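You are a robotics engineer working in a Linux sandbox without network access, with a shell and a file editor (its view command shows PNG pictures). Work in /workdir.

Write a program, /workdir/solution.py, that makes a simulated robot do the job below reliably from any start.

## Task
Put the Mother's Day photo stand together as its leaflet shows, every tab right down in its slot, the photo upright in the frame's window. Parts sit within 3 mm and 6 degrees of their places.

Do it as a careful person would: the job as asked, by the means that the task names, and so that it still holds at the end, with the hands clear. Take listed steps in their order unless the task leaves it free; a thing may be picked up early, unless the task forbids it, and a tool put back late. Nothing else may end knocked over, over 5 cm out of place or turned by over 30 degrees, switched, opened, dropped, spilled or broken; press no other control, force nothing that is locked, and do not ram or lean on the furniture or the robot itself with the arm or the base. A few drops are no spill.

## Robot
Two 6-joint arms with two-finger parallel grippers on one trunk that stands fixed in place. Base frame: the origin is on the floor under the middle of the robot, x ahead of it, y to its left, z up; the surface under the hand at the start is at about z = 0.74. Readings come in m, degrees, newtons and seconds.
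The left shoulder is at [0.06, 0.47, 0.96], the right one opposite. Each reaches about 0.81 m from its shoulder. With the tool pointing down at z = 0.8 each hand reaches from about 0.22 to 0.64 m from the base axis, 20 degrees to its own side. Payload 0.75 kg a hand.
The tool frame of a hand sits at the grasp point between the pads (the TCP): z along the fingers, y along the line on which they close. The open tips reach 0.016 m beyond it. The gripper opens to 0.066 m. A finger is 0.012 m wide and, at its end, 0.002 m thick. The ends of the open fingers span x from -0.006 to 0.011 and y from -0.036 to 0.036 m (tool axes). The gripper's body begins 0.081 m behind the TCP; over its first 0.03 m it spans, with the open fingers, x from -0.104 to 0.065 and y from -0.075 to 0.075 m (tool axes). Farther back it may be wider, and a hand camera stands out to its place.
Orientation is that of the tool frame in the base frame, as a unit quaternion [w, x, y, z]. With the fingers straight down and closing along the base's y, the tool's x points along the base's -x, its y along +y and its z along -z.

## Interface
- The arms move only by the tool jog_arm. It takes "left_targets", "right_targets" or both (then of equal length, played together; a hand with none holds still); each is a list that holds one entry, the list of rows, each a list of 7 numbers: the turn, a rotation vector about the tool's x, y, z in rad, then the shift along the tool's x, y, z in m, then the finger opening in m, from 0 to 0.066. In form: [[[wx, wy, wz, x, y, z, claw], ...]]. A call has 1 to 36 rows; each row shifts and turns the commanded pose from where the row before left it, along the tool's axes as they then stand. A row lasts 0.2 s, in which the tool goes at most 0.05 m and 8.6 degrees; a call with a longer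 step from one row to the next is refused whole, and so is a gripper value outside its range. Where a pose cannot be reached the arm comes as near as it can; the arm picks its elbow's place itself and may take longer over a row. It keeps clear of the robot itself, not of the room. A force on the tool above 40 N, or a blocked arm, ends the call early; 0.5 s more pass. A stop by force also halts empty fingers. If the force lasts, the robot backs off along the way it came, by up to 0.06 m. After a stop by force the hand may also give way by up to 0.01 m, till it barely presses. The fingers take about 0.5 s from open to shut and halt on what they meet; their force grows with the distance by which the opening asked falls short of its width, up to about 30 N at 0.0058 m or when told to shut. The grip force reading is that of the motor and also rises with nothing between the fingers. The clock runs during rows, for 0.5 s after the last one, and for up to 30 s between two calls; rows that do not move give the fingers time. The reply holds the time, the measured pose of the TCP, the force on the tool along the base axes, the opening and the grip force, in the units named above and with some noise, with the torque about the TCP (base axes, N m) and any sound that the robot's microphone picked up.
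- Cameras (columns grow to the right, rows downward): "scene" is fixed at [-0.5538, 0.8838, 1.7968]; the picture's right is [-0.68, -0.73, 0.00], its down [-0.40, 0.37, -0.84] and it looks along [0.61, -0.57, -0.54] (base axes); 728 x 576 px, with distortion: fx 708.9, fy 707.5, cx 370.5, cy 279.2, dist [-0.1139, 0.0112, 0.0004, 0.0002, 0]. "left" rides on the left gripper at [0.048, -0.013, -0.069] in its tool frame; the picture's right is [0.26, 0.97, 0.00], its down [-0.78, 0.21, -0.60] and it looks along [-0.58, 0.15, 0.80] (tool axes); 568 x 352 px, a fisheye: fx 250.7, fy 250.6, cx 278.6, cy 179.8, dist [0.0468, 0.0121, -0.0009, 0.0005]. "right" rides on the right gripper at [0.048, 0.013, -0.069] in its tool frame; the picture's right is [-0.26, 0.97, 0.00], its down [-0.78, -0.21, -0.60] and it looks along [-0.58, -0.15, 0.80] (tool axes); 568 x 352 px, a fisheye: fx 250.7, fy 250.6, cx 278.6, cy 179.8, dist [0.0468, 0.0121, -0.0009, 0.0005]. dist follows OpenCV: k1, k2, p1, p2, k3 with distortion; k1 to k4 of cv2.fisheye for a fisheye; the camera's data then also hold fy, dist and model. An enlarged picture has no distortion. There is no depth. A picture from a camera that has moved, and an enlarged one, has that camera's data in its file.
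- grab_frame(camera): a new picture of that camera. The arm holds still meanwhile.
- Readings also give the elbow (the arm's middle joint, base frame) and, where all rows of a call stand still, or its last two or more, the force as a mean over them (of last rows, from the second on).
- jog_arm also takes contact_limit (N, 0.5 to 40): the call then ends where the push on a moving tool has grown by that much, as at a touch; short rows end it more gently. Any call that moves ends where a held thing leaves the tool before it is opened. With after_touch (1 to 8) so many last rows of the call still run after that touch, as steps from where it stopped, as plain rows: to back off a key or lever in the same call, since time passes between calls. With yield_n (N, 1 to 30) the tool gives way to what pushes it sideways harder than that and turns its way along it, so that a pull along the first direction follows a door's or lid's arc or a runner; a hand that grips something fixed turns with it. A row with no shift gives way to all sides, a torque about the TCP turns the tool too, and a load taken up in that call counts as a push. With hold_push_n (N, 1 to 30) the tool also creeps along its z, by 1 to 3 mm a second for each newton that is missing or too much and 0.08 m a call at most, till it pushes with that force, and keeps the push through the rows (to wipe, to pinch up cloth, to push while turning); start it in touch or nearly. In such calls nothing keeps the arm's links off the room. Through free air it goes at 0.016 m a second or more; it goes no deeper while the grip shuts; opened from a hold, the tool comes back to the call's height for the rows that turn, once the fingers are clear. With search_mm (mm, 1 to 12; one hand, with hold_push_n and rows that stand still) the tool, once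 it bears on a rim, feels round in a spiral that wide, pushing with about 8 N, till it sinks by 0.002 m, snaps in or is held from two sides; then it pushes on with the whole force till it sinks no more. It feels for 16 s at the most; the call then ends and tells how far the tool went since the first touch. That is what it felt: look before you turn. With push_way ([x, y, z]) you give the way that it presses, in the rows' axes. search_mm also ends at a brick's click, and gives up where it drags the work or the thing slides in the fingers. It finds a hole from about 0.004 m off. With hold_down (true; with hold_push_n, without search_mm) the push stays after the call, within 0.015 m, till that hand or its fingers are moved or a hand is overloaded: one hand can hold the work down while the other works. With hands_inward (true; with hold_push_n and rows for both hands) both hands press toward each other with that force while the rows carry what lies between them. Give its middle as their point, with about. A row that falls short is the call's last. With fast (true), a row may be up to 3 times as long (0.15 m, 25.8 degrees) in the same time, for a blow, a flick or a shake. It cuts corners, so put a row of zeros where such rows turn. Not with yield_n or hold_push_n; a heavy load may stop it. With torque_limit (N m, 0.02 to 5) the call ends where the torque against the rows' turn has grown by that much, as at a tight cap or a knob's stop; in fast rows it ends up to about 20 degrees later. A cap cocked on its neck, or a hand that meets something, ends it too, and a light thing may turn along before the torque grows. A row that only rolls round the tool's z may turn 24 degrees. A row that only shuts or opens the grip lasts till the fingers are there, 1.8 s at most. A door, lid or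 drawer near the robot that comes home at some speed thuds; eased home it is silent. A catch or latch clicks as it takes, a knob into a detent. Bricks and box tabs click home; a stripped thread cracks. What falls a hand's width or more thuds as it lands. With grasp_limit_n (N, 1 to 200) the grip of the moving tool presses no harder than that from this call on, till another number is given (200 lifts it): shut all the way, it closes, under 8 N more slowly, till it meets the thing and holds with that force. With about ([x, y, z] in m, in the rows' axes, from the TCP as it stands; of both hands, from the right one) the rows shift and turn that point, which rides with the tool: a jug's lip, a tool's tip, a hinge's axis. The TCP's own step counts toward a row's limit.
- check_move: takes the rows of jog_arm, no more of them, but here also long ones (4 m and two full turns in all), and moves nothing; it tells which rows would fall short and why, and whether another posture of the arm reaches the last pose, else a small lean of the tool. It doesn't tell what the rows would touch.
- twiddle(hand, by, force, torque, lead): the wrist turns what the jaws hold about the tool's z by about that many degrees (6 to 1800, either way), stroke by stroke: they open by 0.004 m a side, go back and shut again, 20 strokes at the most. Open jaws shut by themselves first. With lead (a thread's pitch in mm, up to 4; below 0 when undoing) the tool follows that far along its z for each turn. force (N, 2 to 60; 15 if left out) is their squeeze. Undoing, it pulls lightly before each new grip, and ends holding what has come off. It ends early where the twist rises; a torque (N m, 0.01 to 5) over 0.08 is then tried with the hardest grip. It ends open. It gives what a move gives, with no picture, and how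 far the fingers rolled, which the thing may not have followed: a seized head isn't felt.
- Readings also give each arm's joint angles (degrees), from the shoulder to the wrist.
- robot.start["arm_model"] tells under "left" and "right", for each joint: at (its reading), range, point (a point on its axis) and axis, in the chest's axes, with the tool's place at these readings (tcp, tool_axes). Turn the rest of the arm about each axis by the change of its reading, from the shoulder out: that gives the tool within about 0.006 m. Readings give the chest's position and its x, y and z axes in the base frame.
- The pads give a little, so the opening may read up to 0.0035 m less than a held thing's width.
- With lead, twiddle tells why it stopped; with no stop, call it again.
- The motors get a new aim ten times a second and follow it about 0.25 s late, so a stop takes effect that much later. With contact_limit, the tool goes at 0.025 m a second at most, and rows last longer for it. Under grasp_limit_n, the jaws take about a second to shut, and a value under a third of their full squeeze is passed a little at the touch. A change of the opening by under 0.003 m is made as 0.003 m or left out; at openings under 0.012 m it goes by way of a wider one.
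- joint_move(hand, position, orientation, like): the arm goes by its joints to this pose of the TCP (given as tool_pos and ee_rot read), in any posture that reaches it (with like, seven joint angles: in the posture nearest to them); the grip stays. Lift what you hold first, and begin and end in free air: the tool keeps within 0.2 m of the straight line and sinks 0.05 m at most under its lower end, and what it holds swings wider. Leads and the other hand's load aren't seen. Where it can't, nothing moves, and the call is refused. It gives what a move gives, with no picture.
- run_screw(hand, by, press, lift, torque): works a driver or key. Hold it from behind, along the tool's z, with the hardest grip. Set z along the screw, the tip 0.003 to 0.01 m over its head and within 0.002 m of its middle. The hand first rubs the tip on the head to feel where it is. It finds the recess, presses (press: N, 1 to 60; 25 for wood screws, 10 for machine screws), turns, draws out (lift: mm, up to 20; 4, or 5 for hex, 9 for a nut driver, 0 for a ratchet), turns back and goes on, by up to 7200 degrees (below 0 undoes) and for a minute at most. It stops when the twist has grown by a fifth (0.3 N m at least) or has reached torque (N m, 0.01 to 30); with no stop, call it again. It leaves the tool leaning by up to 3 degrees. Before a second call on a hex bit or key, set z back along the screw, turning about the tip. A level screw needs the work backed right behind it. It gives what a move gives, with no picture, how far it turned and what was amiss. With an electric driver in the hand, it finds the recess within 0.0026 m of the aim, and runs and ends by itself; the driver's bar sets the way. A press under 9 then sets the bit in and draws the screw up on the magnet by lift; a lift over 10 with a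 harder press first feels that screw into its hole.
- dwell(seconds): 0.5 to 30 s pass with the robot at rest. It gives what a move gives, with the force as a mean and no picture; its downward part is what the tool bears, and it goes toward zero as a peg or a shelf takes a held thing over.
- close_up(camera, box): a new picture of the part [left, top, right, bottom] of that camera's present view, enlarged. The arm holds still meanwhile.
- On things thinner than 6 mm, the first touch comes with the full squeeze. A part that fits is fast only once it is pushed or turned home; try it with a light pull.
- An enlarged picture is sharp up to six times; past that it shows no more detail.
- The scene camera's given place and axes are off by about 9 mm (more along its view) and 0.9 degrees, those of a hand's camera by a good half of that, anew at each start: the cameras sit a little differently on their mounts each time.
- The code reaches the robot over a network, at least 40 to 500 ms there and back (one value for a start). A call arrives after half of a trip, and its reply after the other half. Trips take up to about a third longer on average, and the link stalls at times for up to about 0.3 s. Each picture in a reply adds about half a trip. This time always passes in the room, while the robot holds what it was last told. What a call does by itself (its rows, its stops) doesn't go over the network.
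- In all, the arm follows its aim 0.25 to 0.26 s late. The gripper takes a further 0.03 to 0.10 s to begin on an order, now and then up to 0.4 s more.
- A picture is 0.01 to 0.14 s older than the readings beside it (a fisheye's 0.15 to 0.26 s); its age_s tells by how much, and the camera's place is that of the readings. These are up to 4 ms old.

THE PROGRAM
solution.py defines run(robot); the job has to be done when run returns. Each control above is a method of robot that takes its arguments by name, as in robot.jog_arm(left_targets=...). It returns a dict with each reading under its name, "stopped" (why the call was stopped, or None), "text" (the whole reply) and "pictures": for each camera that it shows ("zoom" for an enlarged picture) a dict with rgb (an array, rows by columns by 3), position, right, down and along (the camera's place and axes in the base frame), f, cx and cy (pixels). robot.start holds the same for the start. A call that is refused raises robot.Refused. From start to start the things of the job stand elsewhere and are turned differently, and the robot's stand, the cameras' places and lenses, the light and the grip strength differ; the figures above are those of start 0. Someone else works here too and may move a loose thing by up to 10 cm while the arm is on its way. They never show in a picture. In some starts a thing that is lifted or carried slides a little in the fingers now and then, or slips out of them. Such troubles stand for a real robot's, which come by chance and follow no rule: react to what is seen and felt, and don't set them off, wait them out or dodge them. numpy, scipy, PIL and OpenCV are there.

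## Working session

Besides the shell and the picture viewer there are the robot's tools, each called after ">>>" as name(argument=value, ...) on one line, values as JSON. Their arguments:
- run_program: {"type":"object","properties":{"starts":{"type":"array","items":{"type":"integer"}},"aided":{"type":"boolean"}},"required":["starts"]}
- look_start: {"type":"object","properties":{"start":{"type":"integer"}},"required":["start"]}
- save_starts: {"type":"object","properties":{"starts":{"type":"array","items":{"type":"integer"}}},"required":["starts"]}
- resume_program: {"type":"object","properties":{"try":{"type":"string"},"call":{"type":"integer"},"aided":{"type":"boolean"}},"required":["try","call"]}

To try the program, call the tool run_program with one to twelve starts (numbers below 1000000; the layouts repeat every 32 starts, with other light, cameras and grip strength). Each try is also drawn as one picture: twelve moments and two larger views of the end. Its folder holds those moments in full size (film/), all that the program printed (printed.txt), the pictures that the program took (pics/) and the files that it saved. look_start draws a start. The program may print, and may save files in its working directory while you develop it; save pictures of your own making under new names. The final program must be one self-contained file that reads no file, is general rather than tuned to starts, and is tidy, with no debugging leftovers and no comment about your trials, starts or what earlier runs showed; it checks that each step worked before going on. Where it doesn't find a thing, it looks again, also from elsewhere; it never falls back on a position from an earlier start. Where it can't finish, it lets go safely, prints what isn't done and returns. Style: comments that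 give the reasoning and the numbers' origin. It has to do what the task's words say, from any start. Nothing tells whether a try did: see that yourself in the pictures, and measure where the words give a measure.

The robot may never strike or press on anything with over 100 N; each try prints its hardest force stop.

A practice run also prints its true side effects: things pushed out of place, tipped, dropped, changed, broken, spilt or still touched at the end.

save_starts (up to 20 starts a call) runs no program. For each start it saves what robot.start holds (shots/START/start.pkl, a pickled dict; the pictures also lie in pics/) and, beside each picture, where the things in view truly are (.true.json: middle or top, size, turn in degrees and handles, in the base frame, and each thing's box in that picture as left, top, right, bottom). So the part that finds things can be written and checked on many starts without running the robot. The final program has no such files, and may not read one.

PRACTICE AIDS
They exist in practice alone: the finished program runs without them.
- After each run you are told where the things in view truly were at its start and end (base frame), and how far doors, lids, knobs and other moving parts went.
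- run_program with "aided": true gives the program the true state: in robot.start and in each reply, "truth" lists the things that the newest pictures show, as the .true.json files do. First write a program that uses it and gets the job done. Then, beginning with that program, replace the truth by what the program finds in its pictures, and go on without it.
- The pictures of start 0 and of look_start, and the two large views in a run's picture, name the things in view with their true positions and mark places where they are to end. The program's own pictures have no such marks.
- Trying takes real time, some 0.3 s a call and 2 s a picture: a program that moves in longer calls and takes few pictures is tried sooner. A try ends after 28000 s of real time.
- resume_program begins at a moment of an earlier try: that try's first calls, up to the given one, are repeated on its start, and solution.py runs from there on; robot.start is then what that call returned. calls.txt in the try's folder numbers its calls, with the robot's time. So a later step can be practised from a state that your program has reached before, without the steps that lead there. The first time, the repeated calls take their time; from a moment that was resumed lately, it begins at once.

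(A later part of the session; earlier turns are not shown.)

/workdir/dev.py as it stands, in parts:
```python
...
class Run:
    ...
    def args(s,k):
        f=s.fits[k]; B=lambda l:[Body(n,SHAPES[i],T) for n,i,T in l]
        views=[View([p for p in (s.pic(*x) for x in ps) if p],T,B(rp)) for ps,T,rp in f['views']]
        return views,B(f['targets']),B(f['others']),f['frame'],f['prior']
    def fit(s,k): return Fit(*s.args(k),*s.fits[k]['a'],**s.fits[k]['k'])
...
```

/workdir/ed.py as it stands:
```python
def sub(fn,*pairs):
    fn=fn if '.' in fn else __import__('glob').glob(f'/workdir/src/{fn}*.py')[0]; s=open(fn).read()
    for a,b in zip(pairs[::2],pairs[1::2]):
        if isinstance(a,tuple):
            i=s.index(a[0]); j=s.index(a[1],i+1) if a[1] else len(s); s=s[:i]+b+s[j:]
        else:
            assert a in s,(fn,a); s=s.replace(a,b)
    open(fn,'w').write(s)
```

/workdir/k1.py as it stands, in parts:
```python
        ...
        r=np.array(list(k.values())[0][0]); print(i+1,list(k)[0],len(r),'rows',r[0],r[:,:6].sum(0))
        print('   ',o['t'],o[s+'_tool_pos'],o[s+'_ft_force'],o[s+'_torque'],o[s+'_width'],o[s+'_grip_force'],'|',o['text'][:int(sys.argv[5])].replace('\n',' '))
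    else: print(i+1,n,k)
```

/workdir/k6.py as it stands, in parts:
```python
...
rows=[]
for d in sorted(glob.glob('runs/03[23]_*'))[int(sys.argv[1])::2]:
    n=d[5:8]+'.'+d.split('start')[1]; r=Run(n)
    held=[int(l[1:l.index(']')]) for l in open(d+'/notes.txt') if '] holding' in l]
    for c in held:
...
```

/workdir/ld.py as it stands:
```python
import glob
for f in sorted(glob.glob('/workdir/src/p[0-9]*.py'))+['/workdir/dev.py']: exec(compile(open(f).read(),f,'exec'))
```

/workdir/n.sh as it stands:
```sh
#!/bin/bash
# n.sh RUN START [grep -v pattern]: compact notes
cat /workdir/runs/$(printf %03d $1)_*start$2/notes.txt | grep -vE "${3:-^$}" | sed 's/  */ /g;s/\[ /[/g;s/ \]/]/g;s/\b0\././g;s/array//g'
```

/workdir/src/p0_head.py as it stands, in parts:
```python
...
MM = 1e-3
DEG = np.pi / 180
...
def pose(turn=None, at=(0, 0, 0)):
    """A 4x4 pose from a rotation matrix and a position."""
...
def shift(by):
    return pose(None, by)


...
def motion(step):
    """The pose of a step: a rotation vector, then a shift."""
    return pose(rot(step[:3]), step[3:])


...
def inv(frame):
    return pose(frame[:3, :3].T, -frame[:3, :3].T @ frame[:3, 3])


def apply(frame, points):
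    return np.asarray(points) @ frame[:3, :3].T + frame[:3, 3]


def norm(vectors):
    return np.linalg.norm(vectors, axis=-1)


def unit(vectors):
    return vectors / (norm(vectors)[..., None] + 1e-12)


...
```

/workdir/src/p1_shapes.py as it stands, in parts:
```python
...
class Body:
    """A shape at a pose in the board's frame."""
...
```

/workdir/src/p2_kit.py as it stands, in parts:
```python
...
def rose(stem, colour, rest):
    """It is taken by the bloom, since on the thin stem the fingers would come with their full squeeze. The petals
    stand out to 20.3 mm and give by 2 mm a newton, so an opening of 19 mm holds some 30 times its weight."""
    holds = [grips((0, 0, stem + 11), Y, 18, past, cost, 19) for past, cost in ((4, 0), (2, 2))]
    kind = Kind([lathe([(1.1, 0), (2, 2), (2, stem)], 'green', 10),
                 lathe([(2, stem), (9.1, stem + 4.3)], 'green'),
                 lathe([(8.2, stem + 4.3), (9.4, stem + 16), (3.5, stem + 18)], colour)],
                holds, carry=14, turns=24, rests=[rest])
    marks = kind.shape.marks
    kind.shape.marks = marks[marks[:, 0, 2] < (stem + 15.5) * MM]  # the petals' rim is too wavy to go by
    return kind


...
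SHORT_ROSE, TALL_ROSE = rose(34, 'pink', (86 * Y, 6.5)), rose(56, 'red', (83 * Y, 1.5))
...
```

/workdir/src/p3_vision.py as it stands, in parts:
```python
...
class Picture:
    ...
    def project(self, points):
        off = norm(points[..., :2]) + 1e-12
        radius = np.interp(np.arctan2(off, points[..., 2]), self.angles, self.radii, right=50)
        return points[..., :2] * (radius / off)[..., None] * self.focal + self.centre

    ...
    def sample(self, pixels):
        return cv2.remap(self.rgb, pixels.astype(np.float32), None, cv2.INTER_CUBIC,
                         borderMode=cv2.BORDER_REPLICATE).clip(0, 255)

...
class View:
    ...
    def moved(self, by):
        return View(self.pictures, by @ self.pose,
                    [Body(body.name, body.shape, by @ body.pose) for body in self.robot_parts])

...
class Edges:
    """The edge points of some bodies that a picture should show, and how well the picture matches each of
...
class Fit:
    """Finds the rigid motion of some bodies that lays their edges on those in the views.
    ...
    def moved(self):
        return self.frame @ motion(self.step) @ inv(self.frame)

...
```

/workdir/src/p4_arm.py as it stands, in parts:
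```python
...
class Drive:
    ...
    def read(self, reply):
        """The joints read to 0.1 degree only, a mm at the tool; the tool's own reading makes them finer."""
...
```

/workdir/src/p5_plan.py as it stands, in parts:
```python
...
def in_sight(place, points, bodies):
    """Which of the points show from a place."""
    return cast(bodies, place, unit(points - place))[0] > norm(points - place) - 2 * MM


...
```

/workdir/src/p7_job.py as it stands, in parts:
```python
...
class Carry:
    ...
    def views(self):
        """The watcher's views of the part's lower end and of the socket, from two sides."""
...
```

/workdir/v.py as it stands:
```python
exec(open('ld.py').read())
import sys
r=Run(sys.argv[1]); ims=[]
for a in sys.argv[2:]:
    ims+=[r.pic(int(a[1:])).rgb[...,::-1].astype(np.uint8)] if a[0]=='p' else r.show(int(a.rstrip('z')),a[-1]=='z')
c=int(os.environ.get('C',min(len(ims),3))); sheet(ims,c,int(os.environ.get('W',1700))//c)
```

```bash
cd /workdir && grep -E "^\[676\].*rose" runs/033_start55/notes.txt; C=2 W=1600 python3 v.py 33.64 690z 671z; python3 - <<'E'
import pickle
L=pickle.load(open('/workdir/runs/033_start64/log.pkl','rb'))[0]
for c in 767,769,770,775,778,783,785,786,787,788,792,794,795,796,797,798:
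    print(c,[(t['centre'],t['tilt'],t['foot_top_z']) for t in L[c-1][2].get('truth') or [] if 'tall' in t['name'] or 'planter' in t['name']])
E
./n.sh 33 64 | grep -E "^\[(768|776|784)\].*fit"
```

```text
[676]    fit582 first short rose 0.85 78 [ 0.96 -1.48  1.54  0.42 -1.15  0.16]
690 0.82 78 [ 0.05 -0.23  0.12  1.76 -0.04 -0.72]
671 0.76 70 [ 0.16  0.8   0.5  -1.07 -0.04 -1.04]
767 [([0.475, -0.093, 0.777], 0, [0.763, 0.791]), ([0.473, -0.094, 0.839], 3, [0.801, 0.877])]
769 [([0.475, -0.093, 0.777], 0, [0.763, 0.791]), ([0.475, -0.093, 0.832], 0, [0.795, 0.869])]
770 [([0.475, -0.093, 0.777], 0, [0.763, 0.791]), ([0.474, -0.093, 0.824], 0, [0.787, 0.861])]
775 [([0.475, -0.093, 0.777], 0, [0.763, 0.791]), ([0.474, -0.093, 0.824], 0, [0.787, 0.861])]
778 [([0.475, -0.093, 0.777], 0, [0.763, 0.791]), ([0.477, -0.098, 0.837], 1, [0.799, 0.874])]
783 [([0.475, -0.093, 0.777], 0, [0.763, 0.791]), ([0.477, -0.098, 0.837], 1, [0.799, 0.874])]
785 [([0.475, -0.093, 0.777], 0, [0.763, 0.791]), ([0.473, -0.094, 0.831], 0, [0.793, 0.868])]
786 [([0.475, -0.093, 0.777], 0, [0.763, 0.791]), ([0.474, -0.093, 0.828], 1, [0.79, 0.865])]
787 [([0.475, -0.093, 0.777], 0, [0.763, 0.791]), ([0.473, -0.093, 0.828], 0, [0.79, 0.865])]
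788 [([0.475, -0.093, 0.777], 0, [0.763, 0.791]), ([0.473, -0.093, 0.828], 0, [0.79, 0.865])]
792 [([0.475, -0.093, 0.777], 0, [0.763, 0.791]), ([0.473, -0.093, 0.828], 0, [0.791, 0.865])]
794 [([0.475, -0.093, 0.777], 0, [0.763, 0.791]), ([0.497, -0.093, 0.819], 40, [0.783, 0.854])]
795 [([0.475, -0.093, 0.777], 0, [0.763, 0.791]), ([0.497, -0.093, 0.819], 40, [0.783, 0.854])]
796 [([0.475, -0.093, 0.777], 0, [0.763, 0.791]), ([0.497, -0.093, 0.819], 40, [0.783, 0.854])]
797 [([0.475, -0.093, 0.777], 0, [0.763, 0.791]), ([0.497, -0.093, 0.819], 40, [0.783, 0.854])]
798 [([0.475, -0.093, 0.777], 0, [0.763, 0.791]), ([0.497, -0.093, 0.819], 40, [0.783, 0.854])]
[768] fit656 base .82 353 [. . -.16 .24 .46 -.]
[768] fit657 planter .85 578 [.07 -.1 .28 .44 .66 .25]
[768] fit658 planter .88 225 [-. . -. .23 -.43 .74]
[768] fit659 planter .90 216 [. . . .14 -.16 .03]
[768] fit660 planter .86 189 [-. . -. .01 .01 .03]
[768] fit661 planter .91 169 [. . . . . .]
[768] fit662 tall rose .99 70 [.6 -2.49 1.44 -.22 -.99 .5]
[776] fit665 base .85 256 [-. . -.14 .13 -5.25 .]
[776] fit666 planter .44 500 [-.12 .26 .36 -.62 .1 .51]
[776] fit667 planter .82 216 [. . . .83 .13 -4.3]
[776] fit668 planter .69 210 [-. . . 1.64 4.33 .71]
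[776] fit669 planter .89 167 [-. . . .01 .03 -.07]
[776] fit670 planter .77 142 [-. . . .02 .02 -.]
[776] fit671 tall rose .76 70 [.16 .8 .5 -1.07 -.04 -1.04]
[784] fit675 base .77 363 [-. . .14 -.24 5.04 .]
[784] fit676 planter .88 627 [-.01 -.06 .23 -.18 -.22 -.11]
[784] fit677 planter .80 255 [. . . .02 -.07 .32]
[784] fit678 planter .94 295 [-. . . -.02 .05 -.09]
[784] fit679 planter .80 197 [. . . .02 . -.01]
[784] fit680 planter .94 230 [-. . . . . -.]
[784] fit681 tall rose .97 160 [-.19 .85 -.41 .99 .5 .99]
```

View /workdir/view/a.png

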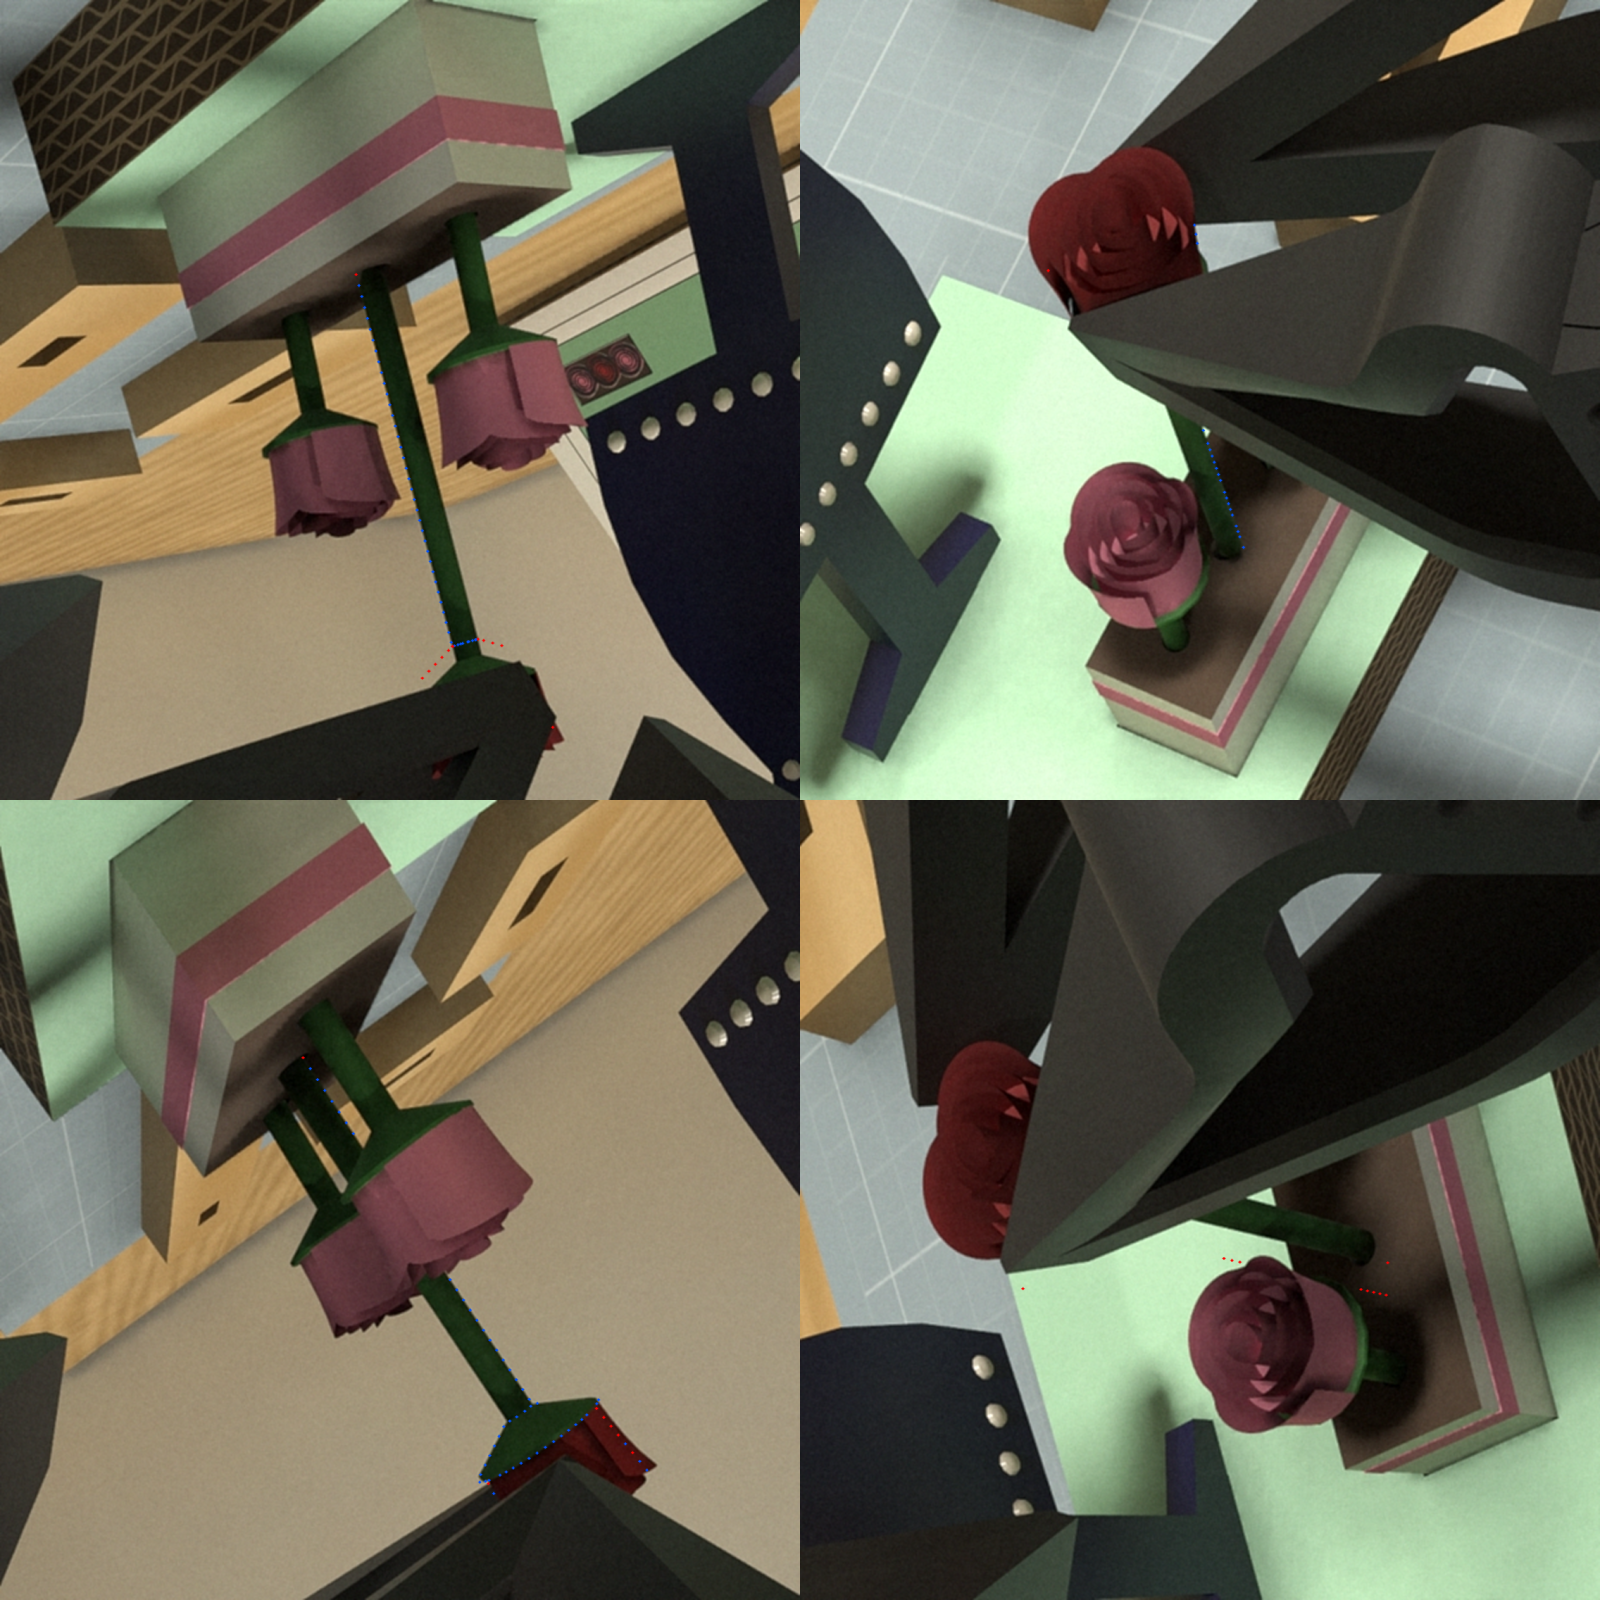

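```bash
cd /workdir && cat > k7.py <<'E'
exec(open('ld.py').read())
r=Run('33.64'); views,T,O,frame,prior=r.args(690); v=views[0]; p=v.pictures[0]
k=Edges.keep
def keep(s,w,*n):
    k(s,w,*n); q=apply(inv(T[0].pose),s.points)/MM; m=(q[:,2]>3)&(q[:,2]<54); print(len(q),np.unique(q[m,:2].round(1),axis=0,return_counts=True))
Edges.keep=keep
e=Edges(v,p,T,O,10,5)
m=T[0].shape.marks[:,0]/MM; print(np.unique(m[(m[:,2]>3)&(m[:,2]<54),:2].round(1),axis=0,return_counts=True))
E
python3 k7.py
```

```text
199 (array([[-2. , -0.6],
       [ 2. ,  0.6]]), array([34, 34]))
183 (array([[-2. , -0.6],
       [ 2. ,  0.6]]), array([34, 34]))
87 (array([[-2. , -0.6],
       [ 2. ,  0.6]]), array([33,  1]))
(array([[-2. , -0.6],
       [-2. ,  0.6],
       [-1.2, -1.7],
       [-1.2,  1.7],
       [-0. , -2.1],
       [ 0. ,  2.1],
       [ 1.2, -1.7],
       [ 1.2,  1.7],
       [ 2. , -0.6],
       [ 2. ,  0.6]]), array([34, 34, 34, 34, 34, 34, 34, 34, 34, 34]))
```

```bash
cd /workdir && cat > k8.py <<'E'
exec(open('ld.py').read())
import sys
res=[]
for d in sorted(glob.glob('runs/03[23]_*'))[int(sys.argv[1])::2]:
    n=d[5:8]+'.'+d.split('start')[1]; r=Run(n)
    for c in [int(l[1:l.index(']')]) for l in open(d+'/notes.txt') if '] check ' in l]:
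        ks=[i for i,f in enumerate(r.fits) if f['call']==c and 'rose' in f['targets'][0][0]]
        if not ks: continue
        views,T,O,frame,prior=r.args(ks[0]); tall='tall' in T[0].name
        ts=[t for t in r.log[c-2][2].get('truth') or [] if ('tall' if tall else 'short') in t['name'] and t['tilt']<30]
        if not ts: continue
        z=max(t['foot_top_z'][0] for t in ts)*1000+.7; out=[]
        for s in 0,-3,-6:
            G=shift(Z*(z/1000-T[0].pose[2,3]+s*MM))@T[0].pose; P=prior.copy()
            exec(os.environ.get('EX',''))
            f=Fit(views,[Body('p',T[0].shape,G)],O,frame,P,spacing=5); out.append((f.moved@G)[2,3]*1000-z)
        res.append(out)
        if np.abs(out).max()>1.8: print(n,c,np.round(out,1),f.count,round(f.share,2))
print(len(res),(np.abs(res)>1.8).sum(0))
E
export OMP_NUM_THREADS=1; (python3 k8.py 0 > /tmp/a.txt 2>&1 & python3 k8.py 1 > /tmp/b.txt 2>&1; wait); tail -qn1 /tmp/a.txt /tmp/b.txt
python3 - <<'E'
from ed import sub
sub('p2',"(2, stem)], 'green', 10),","(2, stem)], 'green'),",
'''    marks = kind.shape.marks
    kind.shape.marks = marks[marks[:, 0, 2] < (stem + 15.5) * MM]  # the petals' rim is too wavy to go by
''','''    # The petals' rim is too wavy to go by, and the crease at the stem's top too faint.
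    heights = kind.shape.marks[:, 0, 2] / MM - stem
    kind.shape.marks = kind.shape.marks[(heights < 15.5) & (np.abs(heights) > 0.01)]
''')
E
(python3 k8.py 0 > /tmp/a.txt 2>&1 & python3 k8.py 1 > /tmp/b.txt 2>&1; wait); cat /tmp/a.txt /tmp/b.txt
```

```text
53 [ 2  8 20]
49 [ 1  6 22]
032.33 860 [ 0.3  0.3 -4.7] 203 0.52
032.43 821 [-1.5 -1.  -4.8] 166 0.47
032.43 877 [ 0.1 -0.6 -3.4] 80 0.84
032.43 933 [ 2.1  1.2 -5.2] 185 0.4
032.43 950 [-0.  -0.1 -4.9] 146 0.65
032.43 966 [-0.3 -2.4 -4.7] 103 0.78
032.43 984 [-0.2 -2.9 -5.8] 120 0.7
032.43 1002 [-0.8 -0.9 -4. ] 123 0.85
032.46 577 [ 0.4  0.4 -7. ] 145 0.53
032.50 839 [ 0.5  0.5 -5.2] 145 0.83
032.50 863 [ 0.3  0.3 -5.1] 137 0.74
032.52 643 [-1.  -1.4 -1.9] 113 0.88
032.63 938 [ 0.7  0.7 -4.2] 182 0.59
033.34 645 [-0.9 -0.7 -5.1] 211 0.54
033.48 694 [-0.1 -2.4 -5.6] 107 0.56
033.48 831 [-0.1 -0.1 -5.4] 158 0.62
033.55 643 [ 0.6  0.6 -5.8] 101 0.4
033.55 658 [ 0.5 -3.2 -6.5] 105 0.6
033.55 676 [ 0.2 -2.9 -5.7] 75 0.85
033.55 691 [ 0.4 -3.  -5. ] 78 0.41
033.55 723 [ 0.8  0.7 -6. ] 65 0.91
033.55 786 [-2.1 -2.2 -2.2] 189 0.75
033.55 872 [ 0.5  0.4 -5.2] 147 0.39
033.61 617 [-0.6 -0.7 -5.8] 103 0.47
033.71 625 [-0.9 -1.2 -4.3] 139 0.57
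53 [ 2  7 25]
032.38 631 [ 0.4  0.1 -4.4] 115 0.45
032.38 685 [-0.  -0.  -5.6] 172 0.53
032.44 622 [ 0.5  0.5 -3.5] 145 0.4
032.44 639 [ 0.1 -0.  -4.3] 102 0.49
032.44 693 [ 0.2  0.2 -5.2] 120 0.53
032.44 1178 [-0.5 -0.6 -6.2] 78 0.49
032.44 1195 [-0.5 -1.  -6. ] 65 0.72
032.44 1210 [-1.  -3.  -4.3] 70 0.83
032.49 535 [ 0.  -3.5 -5. ] 86 0.71
032.49 551 [ 0.1 -3.7 -6.2] 57 0.89
032.49 568 [ 0.1 -1.8 -6.3] 71 0.76
032.49 680 [ 0.1  0.  -5.7] 100 0.66
032.51 937 [ 0.1  0.2 -5.5] 79 0.61
032.62 708 [ 0.   0.  -6.7] 178 0.52
032.88 899 [ 0.9  0.9 -5.6] 95 0.48
032.88 950 [ 0.5  0.5 -4.4] 117 0.45
033.47 768 [ 0.4  0.4 -3.9] 100 0.67
033.53 747 [ 0.5  0.5 -5.3] 186 0.65
033.53 763 [-0.1 -0.2 -5.1] 160 0.74
033.53 778 [-0.1 -0.1 -5. ] 137 0.77
033.60 548 [-0.2 -0.3 -4.3] 113 0.64
033.60 648 [ 0.  -3.  -4.9] 149 0.42
033.60 682 [-0. -3. -6.] 95 0.98
033.64 793 [-0.4 -0.7 -5.7] 124 0.73
033.89 715 [-2.  -2.  -6.1] 178 0.45
49 [ 1  6 25]
```

```bash
cd /workdir && python3 - <<'E'
s=open('k8.py').read()
i=s.index("        for s in 0,-3,-6:")
s=s[:i]+'''        for s in -6,-4,-2,0,2,4,6:
            G=shift(Z*(z/1000-T[0].pose[2,3]+s*MM))@T[0].pose
            f=Fit(views,[Body('p',T[0].shape,G)],O,frame,prior,spacing=5); out.append(((f.moved@G)[2,3]*1000-z,f.found,f.count,sum((e.weight*e.hit).sum() for e in f.edges) if f.count>7 else 0))
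        res.append((n,c,791-z,np.array(out)))
pickle.dump(res,open(f'/tmp/k9_{sys.argv[1]}.pkl','wb'))
'''
open('k9.py','w').write(s)
E
export OMP_NUM_THREADS=1; (python3 k9.py 0 > /tmp/a.txt 2>&1 & python3 k9.py 1 > /tmp/b.txt 2>&1; wait); cat /tmp/a.txt /tmp/b.txt
cat > k10.py <<'E'
import pickle,numpy as np
np.set_printoptions(precision=1,suppress=True,linewidth=200)
R=sum([pickle.load(open(f'/tmp/k9_{i}.pkl','rb')) for i in (0,1)],[])
for col,ws in (1,(.4,.5,.6,.7,.8)),(3,(.2,.3,.4,.5,.6)):
  for w in ws:
    e=np.array([o[(o[:,col]-w*o[:,2]).argmax(),0] for n,c,z,o in R]); print(col,w,(e>1.8).sum(),(e<-1.8).sum(),len(e))
for n,c,z,o in R:
    m=o[:,1]-.6*o[:,2]
    if abs(o[m.argmax(),0])>1.8: print(n,c,round(z,1),o[:,0],m)
E
python3 k10.py
```

```text
1 0.4 2 7 102
1 0.5 1 8 102
1 0.6 1 8 102
1 0.7 1 9 102
1 0.8 2 10 102
3 0.2 4 4 102
3 0.3 4 4 102
3 0.4 3 6 102
3 0.5 4 8 102
3 0.6 5 7 102
032.43 933 2.3 [-5.2  1.1  1.   2.1  1.   1.   3.3] [-37.    3.4  17.6  58.2  14.6  14.4   1.2]
032.43 984 7.3 [-5.8 -4.3 -2.  -0.2  2.   4.   5.5] [12.  13.  33.  31.4 32.8 30.  29. ]
033.55 658 5.3 [-6.5 -4.1 -2.1  0.5  1.9  3.4  4.5] [ 0.  21.  17.  19.2 18.8 17.  10.8]
033.55 676 0.3 [-5.7 -4.3 -0.   0.2  0.6  3.1  5.4] [ 19.   19.6  10.6  13.6  12.4  -0.8 -13. ]
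033.55 786 0.3 [-2.2 -2.2 -2.1 -2.1 -2.1  3.3  5.3] [ 27.6  20.8  27.4  25.8  28.6 -42.6 -51.2]
032.44 1210 0.3 [-4.3 -3.7 -1.5 -1.  -0.4  2.4  4.1] [ 16.   22.4  19.2  18.   17.    6.2 -11.6]
033.60 648 3.3 [-4.9 -4.2 -2.   0.   1.9  3.5  5.2] [-27.4 -24.8  -5.2  -5.8  -8.  -12.2 -14.8]
033.60 682 3.3 [-6.  -4.  -2.  -0.   2.2  3.1  4.9] [36.  31.8 34.6 34.8 33.  26.4 24. ]
033.89 715 3.3 [-6.1 -2.  -2.  -2.  -1.9  2.8  4.1] [-26.8  24.4  17.8  23.8  15.4  -2.8  -6.8]
```

```bash
cd /workdir && cat > k11.py <<'E'
exec(open('ld.py').read())
import sys
def slid(views,part,bodies):
    """views: own views before and after, both given the pose of the first"""
    pts,nor,_=part.shape.skin; pts=part.shape.dots; cam=views[0].pose; pts=apply(part.pose,pts[pts[:,2]>part.shape.high[2]-.02]); pts=pts[in_sight(cam[:3,3],pts,bodies+[part])]
    ss=np.arange(-2,9,.25)*MM; seen=apply(inv(cam),pts+ss[:,None,None]*part.pose[:3,2])
    A,B=[np.log(v.pictures[0].sample(v.pictures[0].project(seen))+10) for v in views]
    d=B-A[8]; d-=np.median(d,axis=(1,2),keepdims=True); c=np.abs(d).mean((1,2))
    return ss[c.argmin()]/MM,c.min(),c[8],len(pts)
for d in sorted(glob.glob('runs/03[23]_*')):
    n=d[5:8]+'.'+d.split('start')[1]; r=Run(n); L=open(d+'/notes.txt').read().split('\n'); C=lambda w:[int(l[1:l.index(']')]) for l in L if w in l]; held=C('] holding')
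    for c,c2 in zip(held,held[1:]):
        if not any(c<x<c2 for x in C('] near')) or any(c<x<c2 for x in C('ADVANCE')): continue
        k,kb=[next((i for i,f in enumerate(r.fits) if f['call']==x),None) for x in (c,c2)]; k2=next((i for i,f in enumerate(r.fits) if f['call']>c and 'rose' in f['targets'][0][0]),None)
        side=r.log[c-1][1]['camera']; f=r.fits[k2]; T=f['frame']@motion(f['step'])@inv(f['frame'])@f['targets'][0][2]; kind=TALL_ROSE if 'tall' in f['targets'][0][0] else SHORT_ROSE
        z=[max([t['foot_top_z'][0] for t in r.log[x-1][2].get('truth') or [] if 'rose' in t['name'] and t['tilt']<40]+[0])-r.log[x-1][2][side+'_tool_pos'][2] for x in (c,c2)]
        va,vb=r.args(k)[0][0],r.args(kb)[0][0]; ang=np.arccos(unit(va.pose[:3,3]-apply(T,kind.heart))@T[:3,2])/DEG
        print('ang %3.0f true %4.1f est %4.1f  %.3f %.3f n%d %s@%d'%(ang,(z[1]-z[0])*1000,*slid([va,vb],Body('p',kind.shape,T),va.robot_parts),n,c))
E
python3 k11.py | sort -k2 -n
```

```text
Traceback (most recent call last):
  File "/workdir/k11.py", line 16, in <module>
    z=[max([t['foot_top_z'][0] for t in r.log[x-1][2].get('truth') or [] if 'rose' in t['name'] and t['tilt']<40]+[0])-r.log[x-1][2][side+'_tool_pos'][2] for x in (c,c2)]
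                                                                                                                       ~~~~~~~~~~~~~^^^^^^^^^^^^^^^^^^
KeyError: 'right_tool_pos'
```

```bash
cd /workdir && sed -i "s/-r.log\[x-1\]\[2\]\[side+'_tool_pos'\]\[2\]/-[l[2] for l in r.log[:x] if l[0]=='jog_arm'][-1][side+'_tool_pos'][2]/" k11.py && python3 k11.py | sort -k2 -n
```

```text
ang   8 true -0.5 est  0.2  0.119 0.120 n50 033.55@937
ang  13 true -0.2 est  1.0  0.121 0.124 n41 032.44@605
ang  15 true  4.3 est  3.0  0.247 0.296 n70 033.48@813
ang  26 true  7.6 est  5.5  0.271 0.390 n74 033.53@619
ang  28 true  3.7 est  3.2  0.221 0.392 n73 033.55@628
ang  30 true  6.8 est  7.0  0.318 0.730 n74 033.55@660
ang  31 true -0.2 est  0.2  0.103 0.110 n73 033.55@678
ang  31 true -0.4 est  0.0  0.162 0.162 n72 033.55@645
ang  32 true  3.1 est  2.5  0.189 0.364 n69 033.55@693
ang  42 true  1.0 est  0.0  0.189 0.189 n83 033.64@760
ang  85 true  3.5 est  2.8  0.210 0.489 n58 033.60@650
ang  85 true  5.0 est  5.2  0.279 0.676 n69 032.43@935
ang  86 true  0.9 est -0.2  0.210 0.218 n58 033.60@632
ang  88 true  0.2 est  0.2  0.166 0.170 n65 032.43@968
ang  88 true  3.6 est  3.8  0.309 0.573 n83 033.53@732
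ang  88 true -0.3 est  0.0  0.136 0.136 n62 032.43@952
ang  92 true  4.0 est  3.8  0.173 0.814 n73 033.53@749
ang  92 true -25.5 est  1.8  0.621 0.665 n76 033.55@760
ang  94 true  4.9 est  5.0  0.252 0.745 n84 033.53@765
ang  97 true  6.2 est  6.0  0.339 0.379 n80 032.50@822
ang  99 true  0.1 est  0.0  0.077 0.077 n79 032.50@841
ang  99 true  1.9 est  1.2  0.142 0.228 n72 032.33@729
ang  99 true  5.6 est  5.0  0.315 0.390 n72 032.50@637
ang 103 true  6.0 est  5.8  0.258 0.412 n70 032.50@655
ang 106 true  6.6 est  6.0  0.297 0.795 n66 032.49@519
ang 106 true -4.6 est  2.2  0.281 0.460 n66 032.43@916
ang 107 true  5.6 est  5.5  0.221 0.323 n63 032.46@560
ang 108 true  2.4 est  2.0  0.271 0.372 n66 032.49@537
ang 122 true  2.9 est  2.0  0.162 0.532 n85 032.49@655
ang 128 true  2.2 est  0.0  0.119 0.119 n90 032.44@1140
ang 129 true -0.9 est  0.0  0.080 0.080 n90 032.44@1180
ang 130 true -0.3 est  0.0  0.086 0.086 n89 032.44@1158
```

```bash
cd /workdir && cat > k12.py <<'E'
exec(open('ld.py').read())
import sys
N=0
for d in sorted(glob.glob('runs/033_*'))[int(sys.argv[1])::2]:
    n=d[5:8]+'.'+d.split('start')[1]; r=Run(n); L=open(d+'/notes.txt').read().split('\n')
    for a,b in zip(L,L[1:]):
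        if '] seen True True' in b:
            k=int(a.split('fit')[1].split()[0]); f=r.fit(k); s=[(round(e.hit.mean(),2),len(e.hit)) for e in f.edges]; N+=1
            if len(s)<2 or min(x[0] for x in s)<.45 or min(x[1] for x in s)<12: print(n,k,f.targets[0].name,np.array(s).ravel(),b[:6],b[21:])
print(N)
E
export OMP_NUM_THREADS=1; (python3 k12.py 0 > /tmp/a.txt 2>&1 & python3 k12.py 1 > /tmp/b.txt 2>&1; wait); cat /tmp/a.txt /tmp/b.txt | sed 's/  */ /g'; grep -hE "fit[0-9]+ base" runs/033_*/notes.txt | python3 -c "
import sys,re,numpy as np
v=np.array([[float(x) for x in re.findall(r'-?\d+\.?\d*',l.split('base')[1])] for l in sys.stdin]); m=np.linalg.norm(v[:,5:8],axis=1); print(len(v),[(m>t).sum() for t in (2,3,4,5)])"
```

```text
033.36 382 photo [ 1. 19.] [396] [ 0.01 -0.14 -0.09 -0.1 0. -136.27]
033.36 421 dress form [ 0.36 106. 0.62 319. ] [458] [-0.36 -0.09 -0.32 1.71 -0.72 9.5 ]
033.36 988 tall rose [ 1. 49. 0.32 37. ] [1114] [-3.9 -1.01 0.15 2.9 -4.57 12.5 ]
033.55 294 dress form [ 0.75 297. 0.44 168. ] [318] [-0.13 -0.69 -0.19 2.2 -0.18 12.67]
033.55 544 first short rose [ 0.87 76. 0.03 29. ] [643] [-1.21 1.49 -0. -2.17 4.15 0.47]
033.55 602 first short rose [ 0.72 53. 0.39 28. ] [691] [-2.44 -0.59 -0.22 0.32 -0.23 3.95]
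033.55 612 first short rose [ 0. 32. 0.91 65. ] [699] [ 0.73 0.19 0.42 0.44 -3.37 9.68]
033.55 842 tall rose [ 0. 1. 0.98 105. ] [953] [ 0.92 -1.54 0.58 -0.55 1.14 -3.77]
033.55 861 tall rose [ 1. 2. 0.99 88. ] [971] [ 0.49 -0.55 -0.15 -0.13 0.62 -3.35]
033.61 246 photo [ 1. 27.] [242] [ -0.02 0.04 0.46 0. 0. -135.88]
248
033.35 186 photo [ 1. 43.] [153] [ 0. 0.02 0.18 -0.02 0. -136. ]
033.47 413 left letter M [ 0.91 11. 0.99 177. ] [464] [-0.24 0.24 0.04 0.15 -2.65 9.84]
033.47 612 second short rose [ 0.69 80. 0.35 65. ] [704] [ -1.63 1.37 -0. -0.39 -0.19 -20.05]
033.53 243 dress form [ 0.68 375. 0.43 238. ] [236] [-0.29 0.01 -0.08 1.24 -0.96 11.69]
033.53 251 dress form [ 0.43 228. 0.63 362. ] [246] [ 0.1 -0.53 0.07 1.21 0.56 10.06]
033.53 626 second short rose [ 0.86 58. 0.41 58. ] [706] [ -0.04 0.9 0. -0.08 -0.08 -20.22]
033.60 548 tall rose [ 0.24 67. 0.88 59. ] [648] [ 1.42 1.23 0.43 0.57 -0.71 -3.25]
033.64 671 tall rose [ 0.9 81. 0. 17. ] [776] [ 0.55 -0.17 0.1 -2.03 5.08 -4.42]
256
2256 [np.int64(257), np.int64(80), np.int64(28), np.int64(10)]
```

```bash
cd /workdir && ls && wc -l src/*
```

```text
a.py
b.py
b1.py
b2.py
bak_src_032
bak_src_033
boot.py
build.py
c.py
cr.py
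dev.py
ed.py
fing.pkl
g.py
g2.py
g3.py
h1.py
h10.py
h11.py
h12.py
h13.py
h14.py
h2.py
h3.py
h4.py
h5.py
h6.py
h7.py
h8.py
h9.py
k.py
k1.py
k10.py
k11.py
k12.py
k2.py
k3.py
k4.py
k5.py
k6.py
k7.py
k8.py
k9.py
kitp.py
ld.py
m1.py
m10.py
m11.py
m12.py
m13.py
m14.py
m15.py
m2.py
m3.py
m4.py
m5.py
m6.py
m7.py
m8.py
m9.py
mkseen.py
mock.py
n.sh
o1
o2
p.pkl
pics
pk.py
poses.pkl
poses2.pkl
poses3.pkl
q.py
replay.py
res.py
runs
seen
shots
solution.py
src
st.py
st2.py
st3.py
st4.py
start0
stitch.py
surv
sysid.pkl
t1.py
t2.py
t3.py
t4.py
t5.py
t6.py
t7.py
t8.py
t9.py
tools.py
v.py
view
    18 src/e1.py
    24 src/e2.py
    18 src/e3.py
    32 src/e4.py
    22 src/e5.py
    25 src/e6.py
    65 src/exp2.py
    20 src/exp_lib.py
    24 src/kin0.py
    86 src/p0_head.py
   171 src/p1_shapes.py
   231 src/p2_kit.py
   447 src/p3_vision.py
   332 src/p4_arm.py
   136 src/p5_plan.py
   283 src/p6_bench.py
   440 src/p7_job.py
    23 src/x1.py
    21 src/x2.py
    23 src/x3.py
    42 src/x4.py
     6 src/x5.py
    17 src/x6.py
    22 src/x7.py
    71 src/z_dev.py
  2599 total
```

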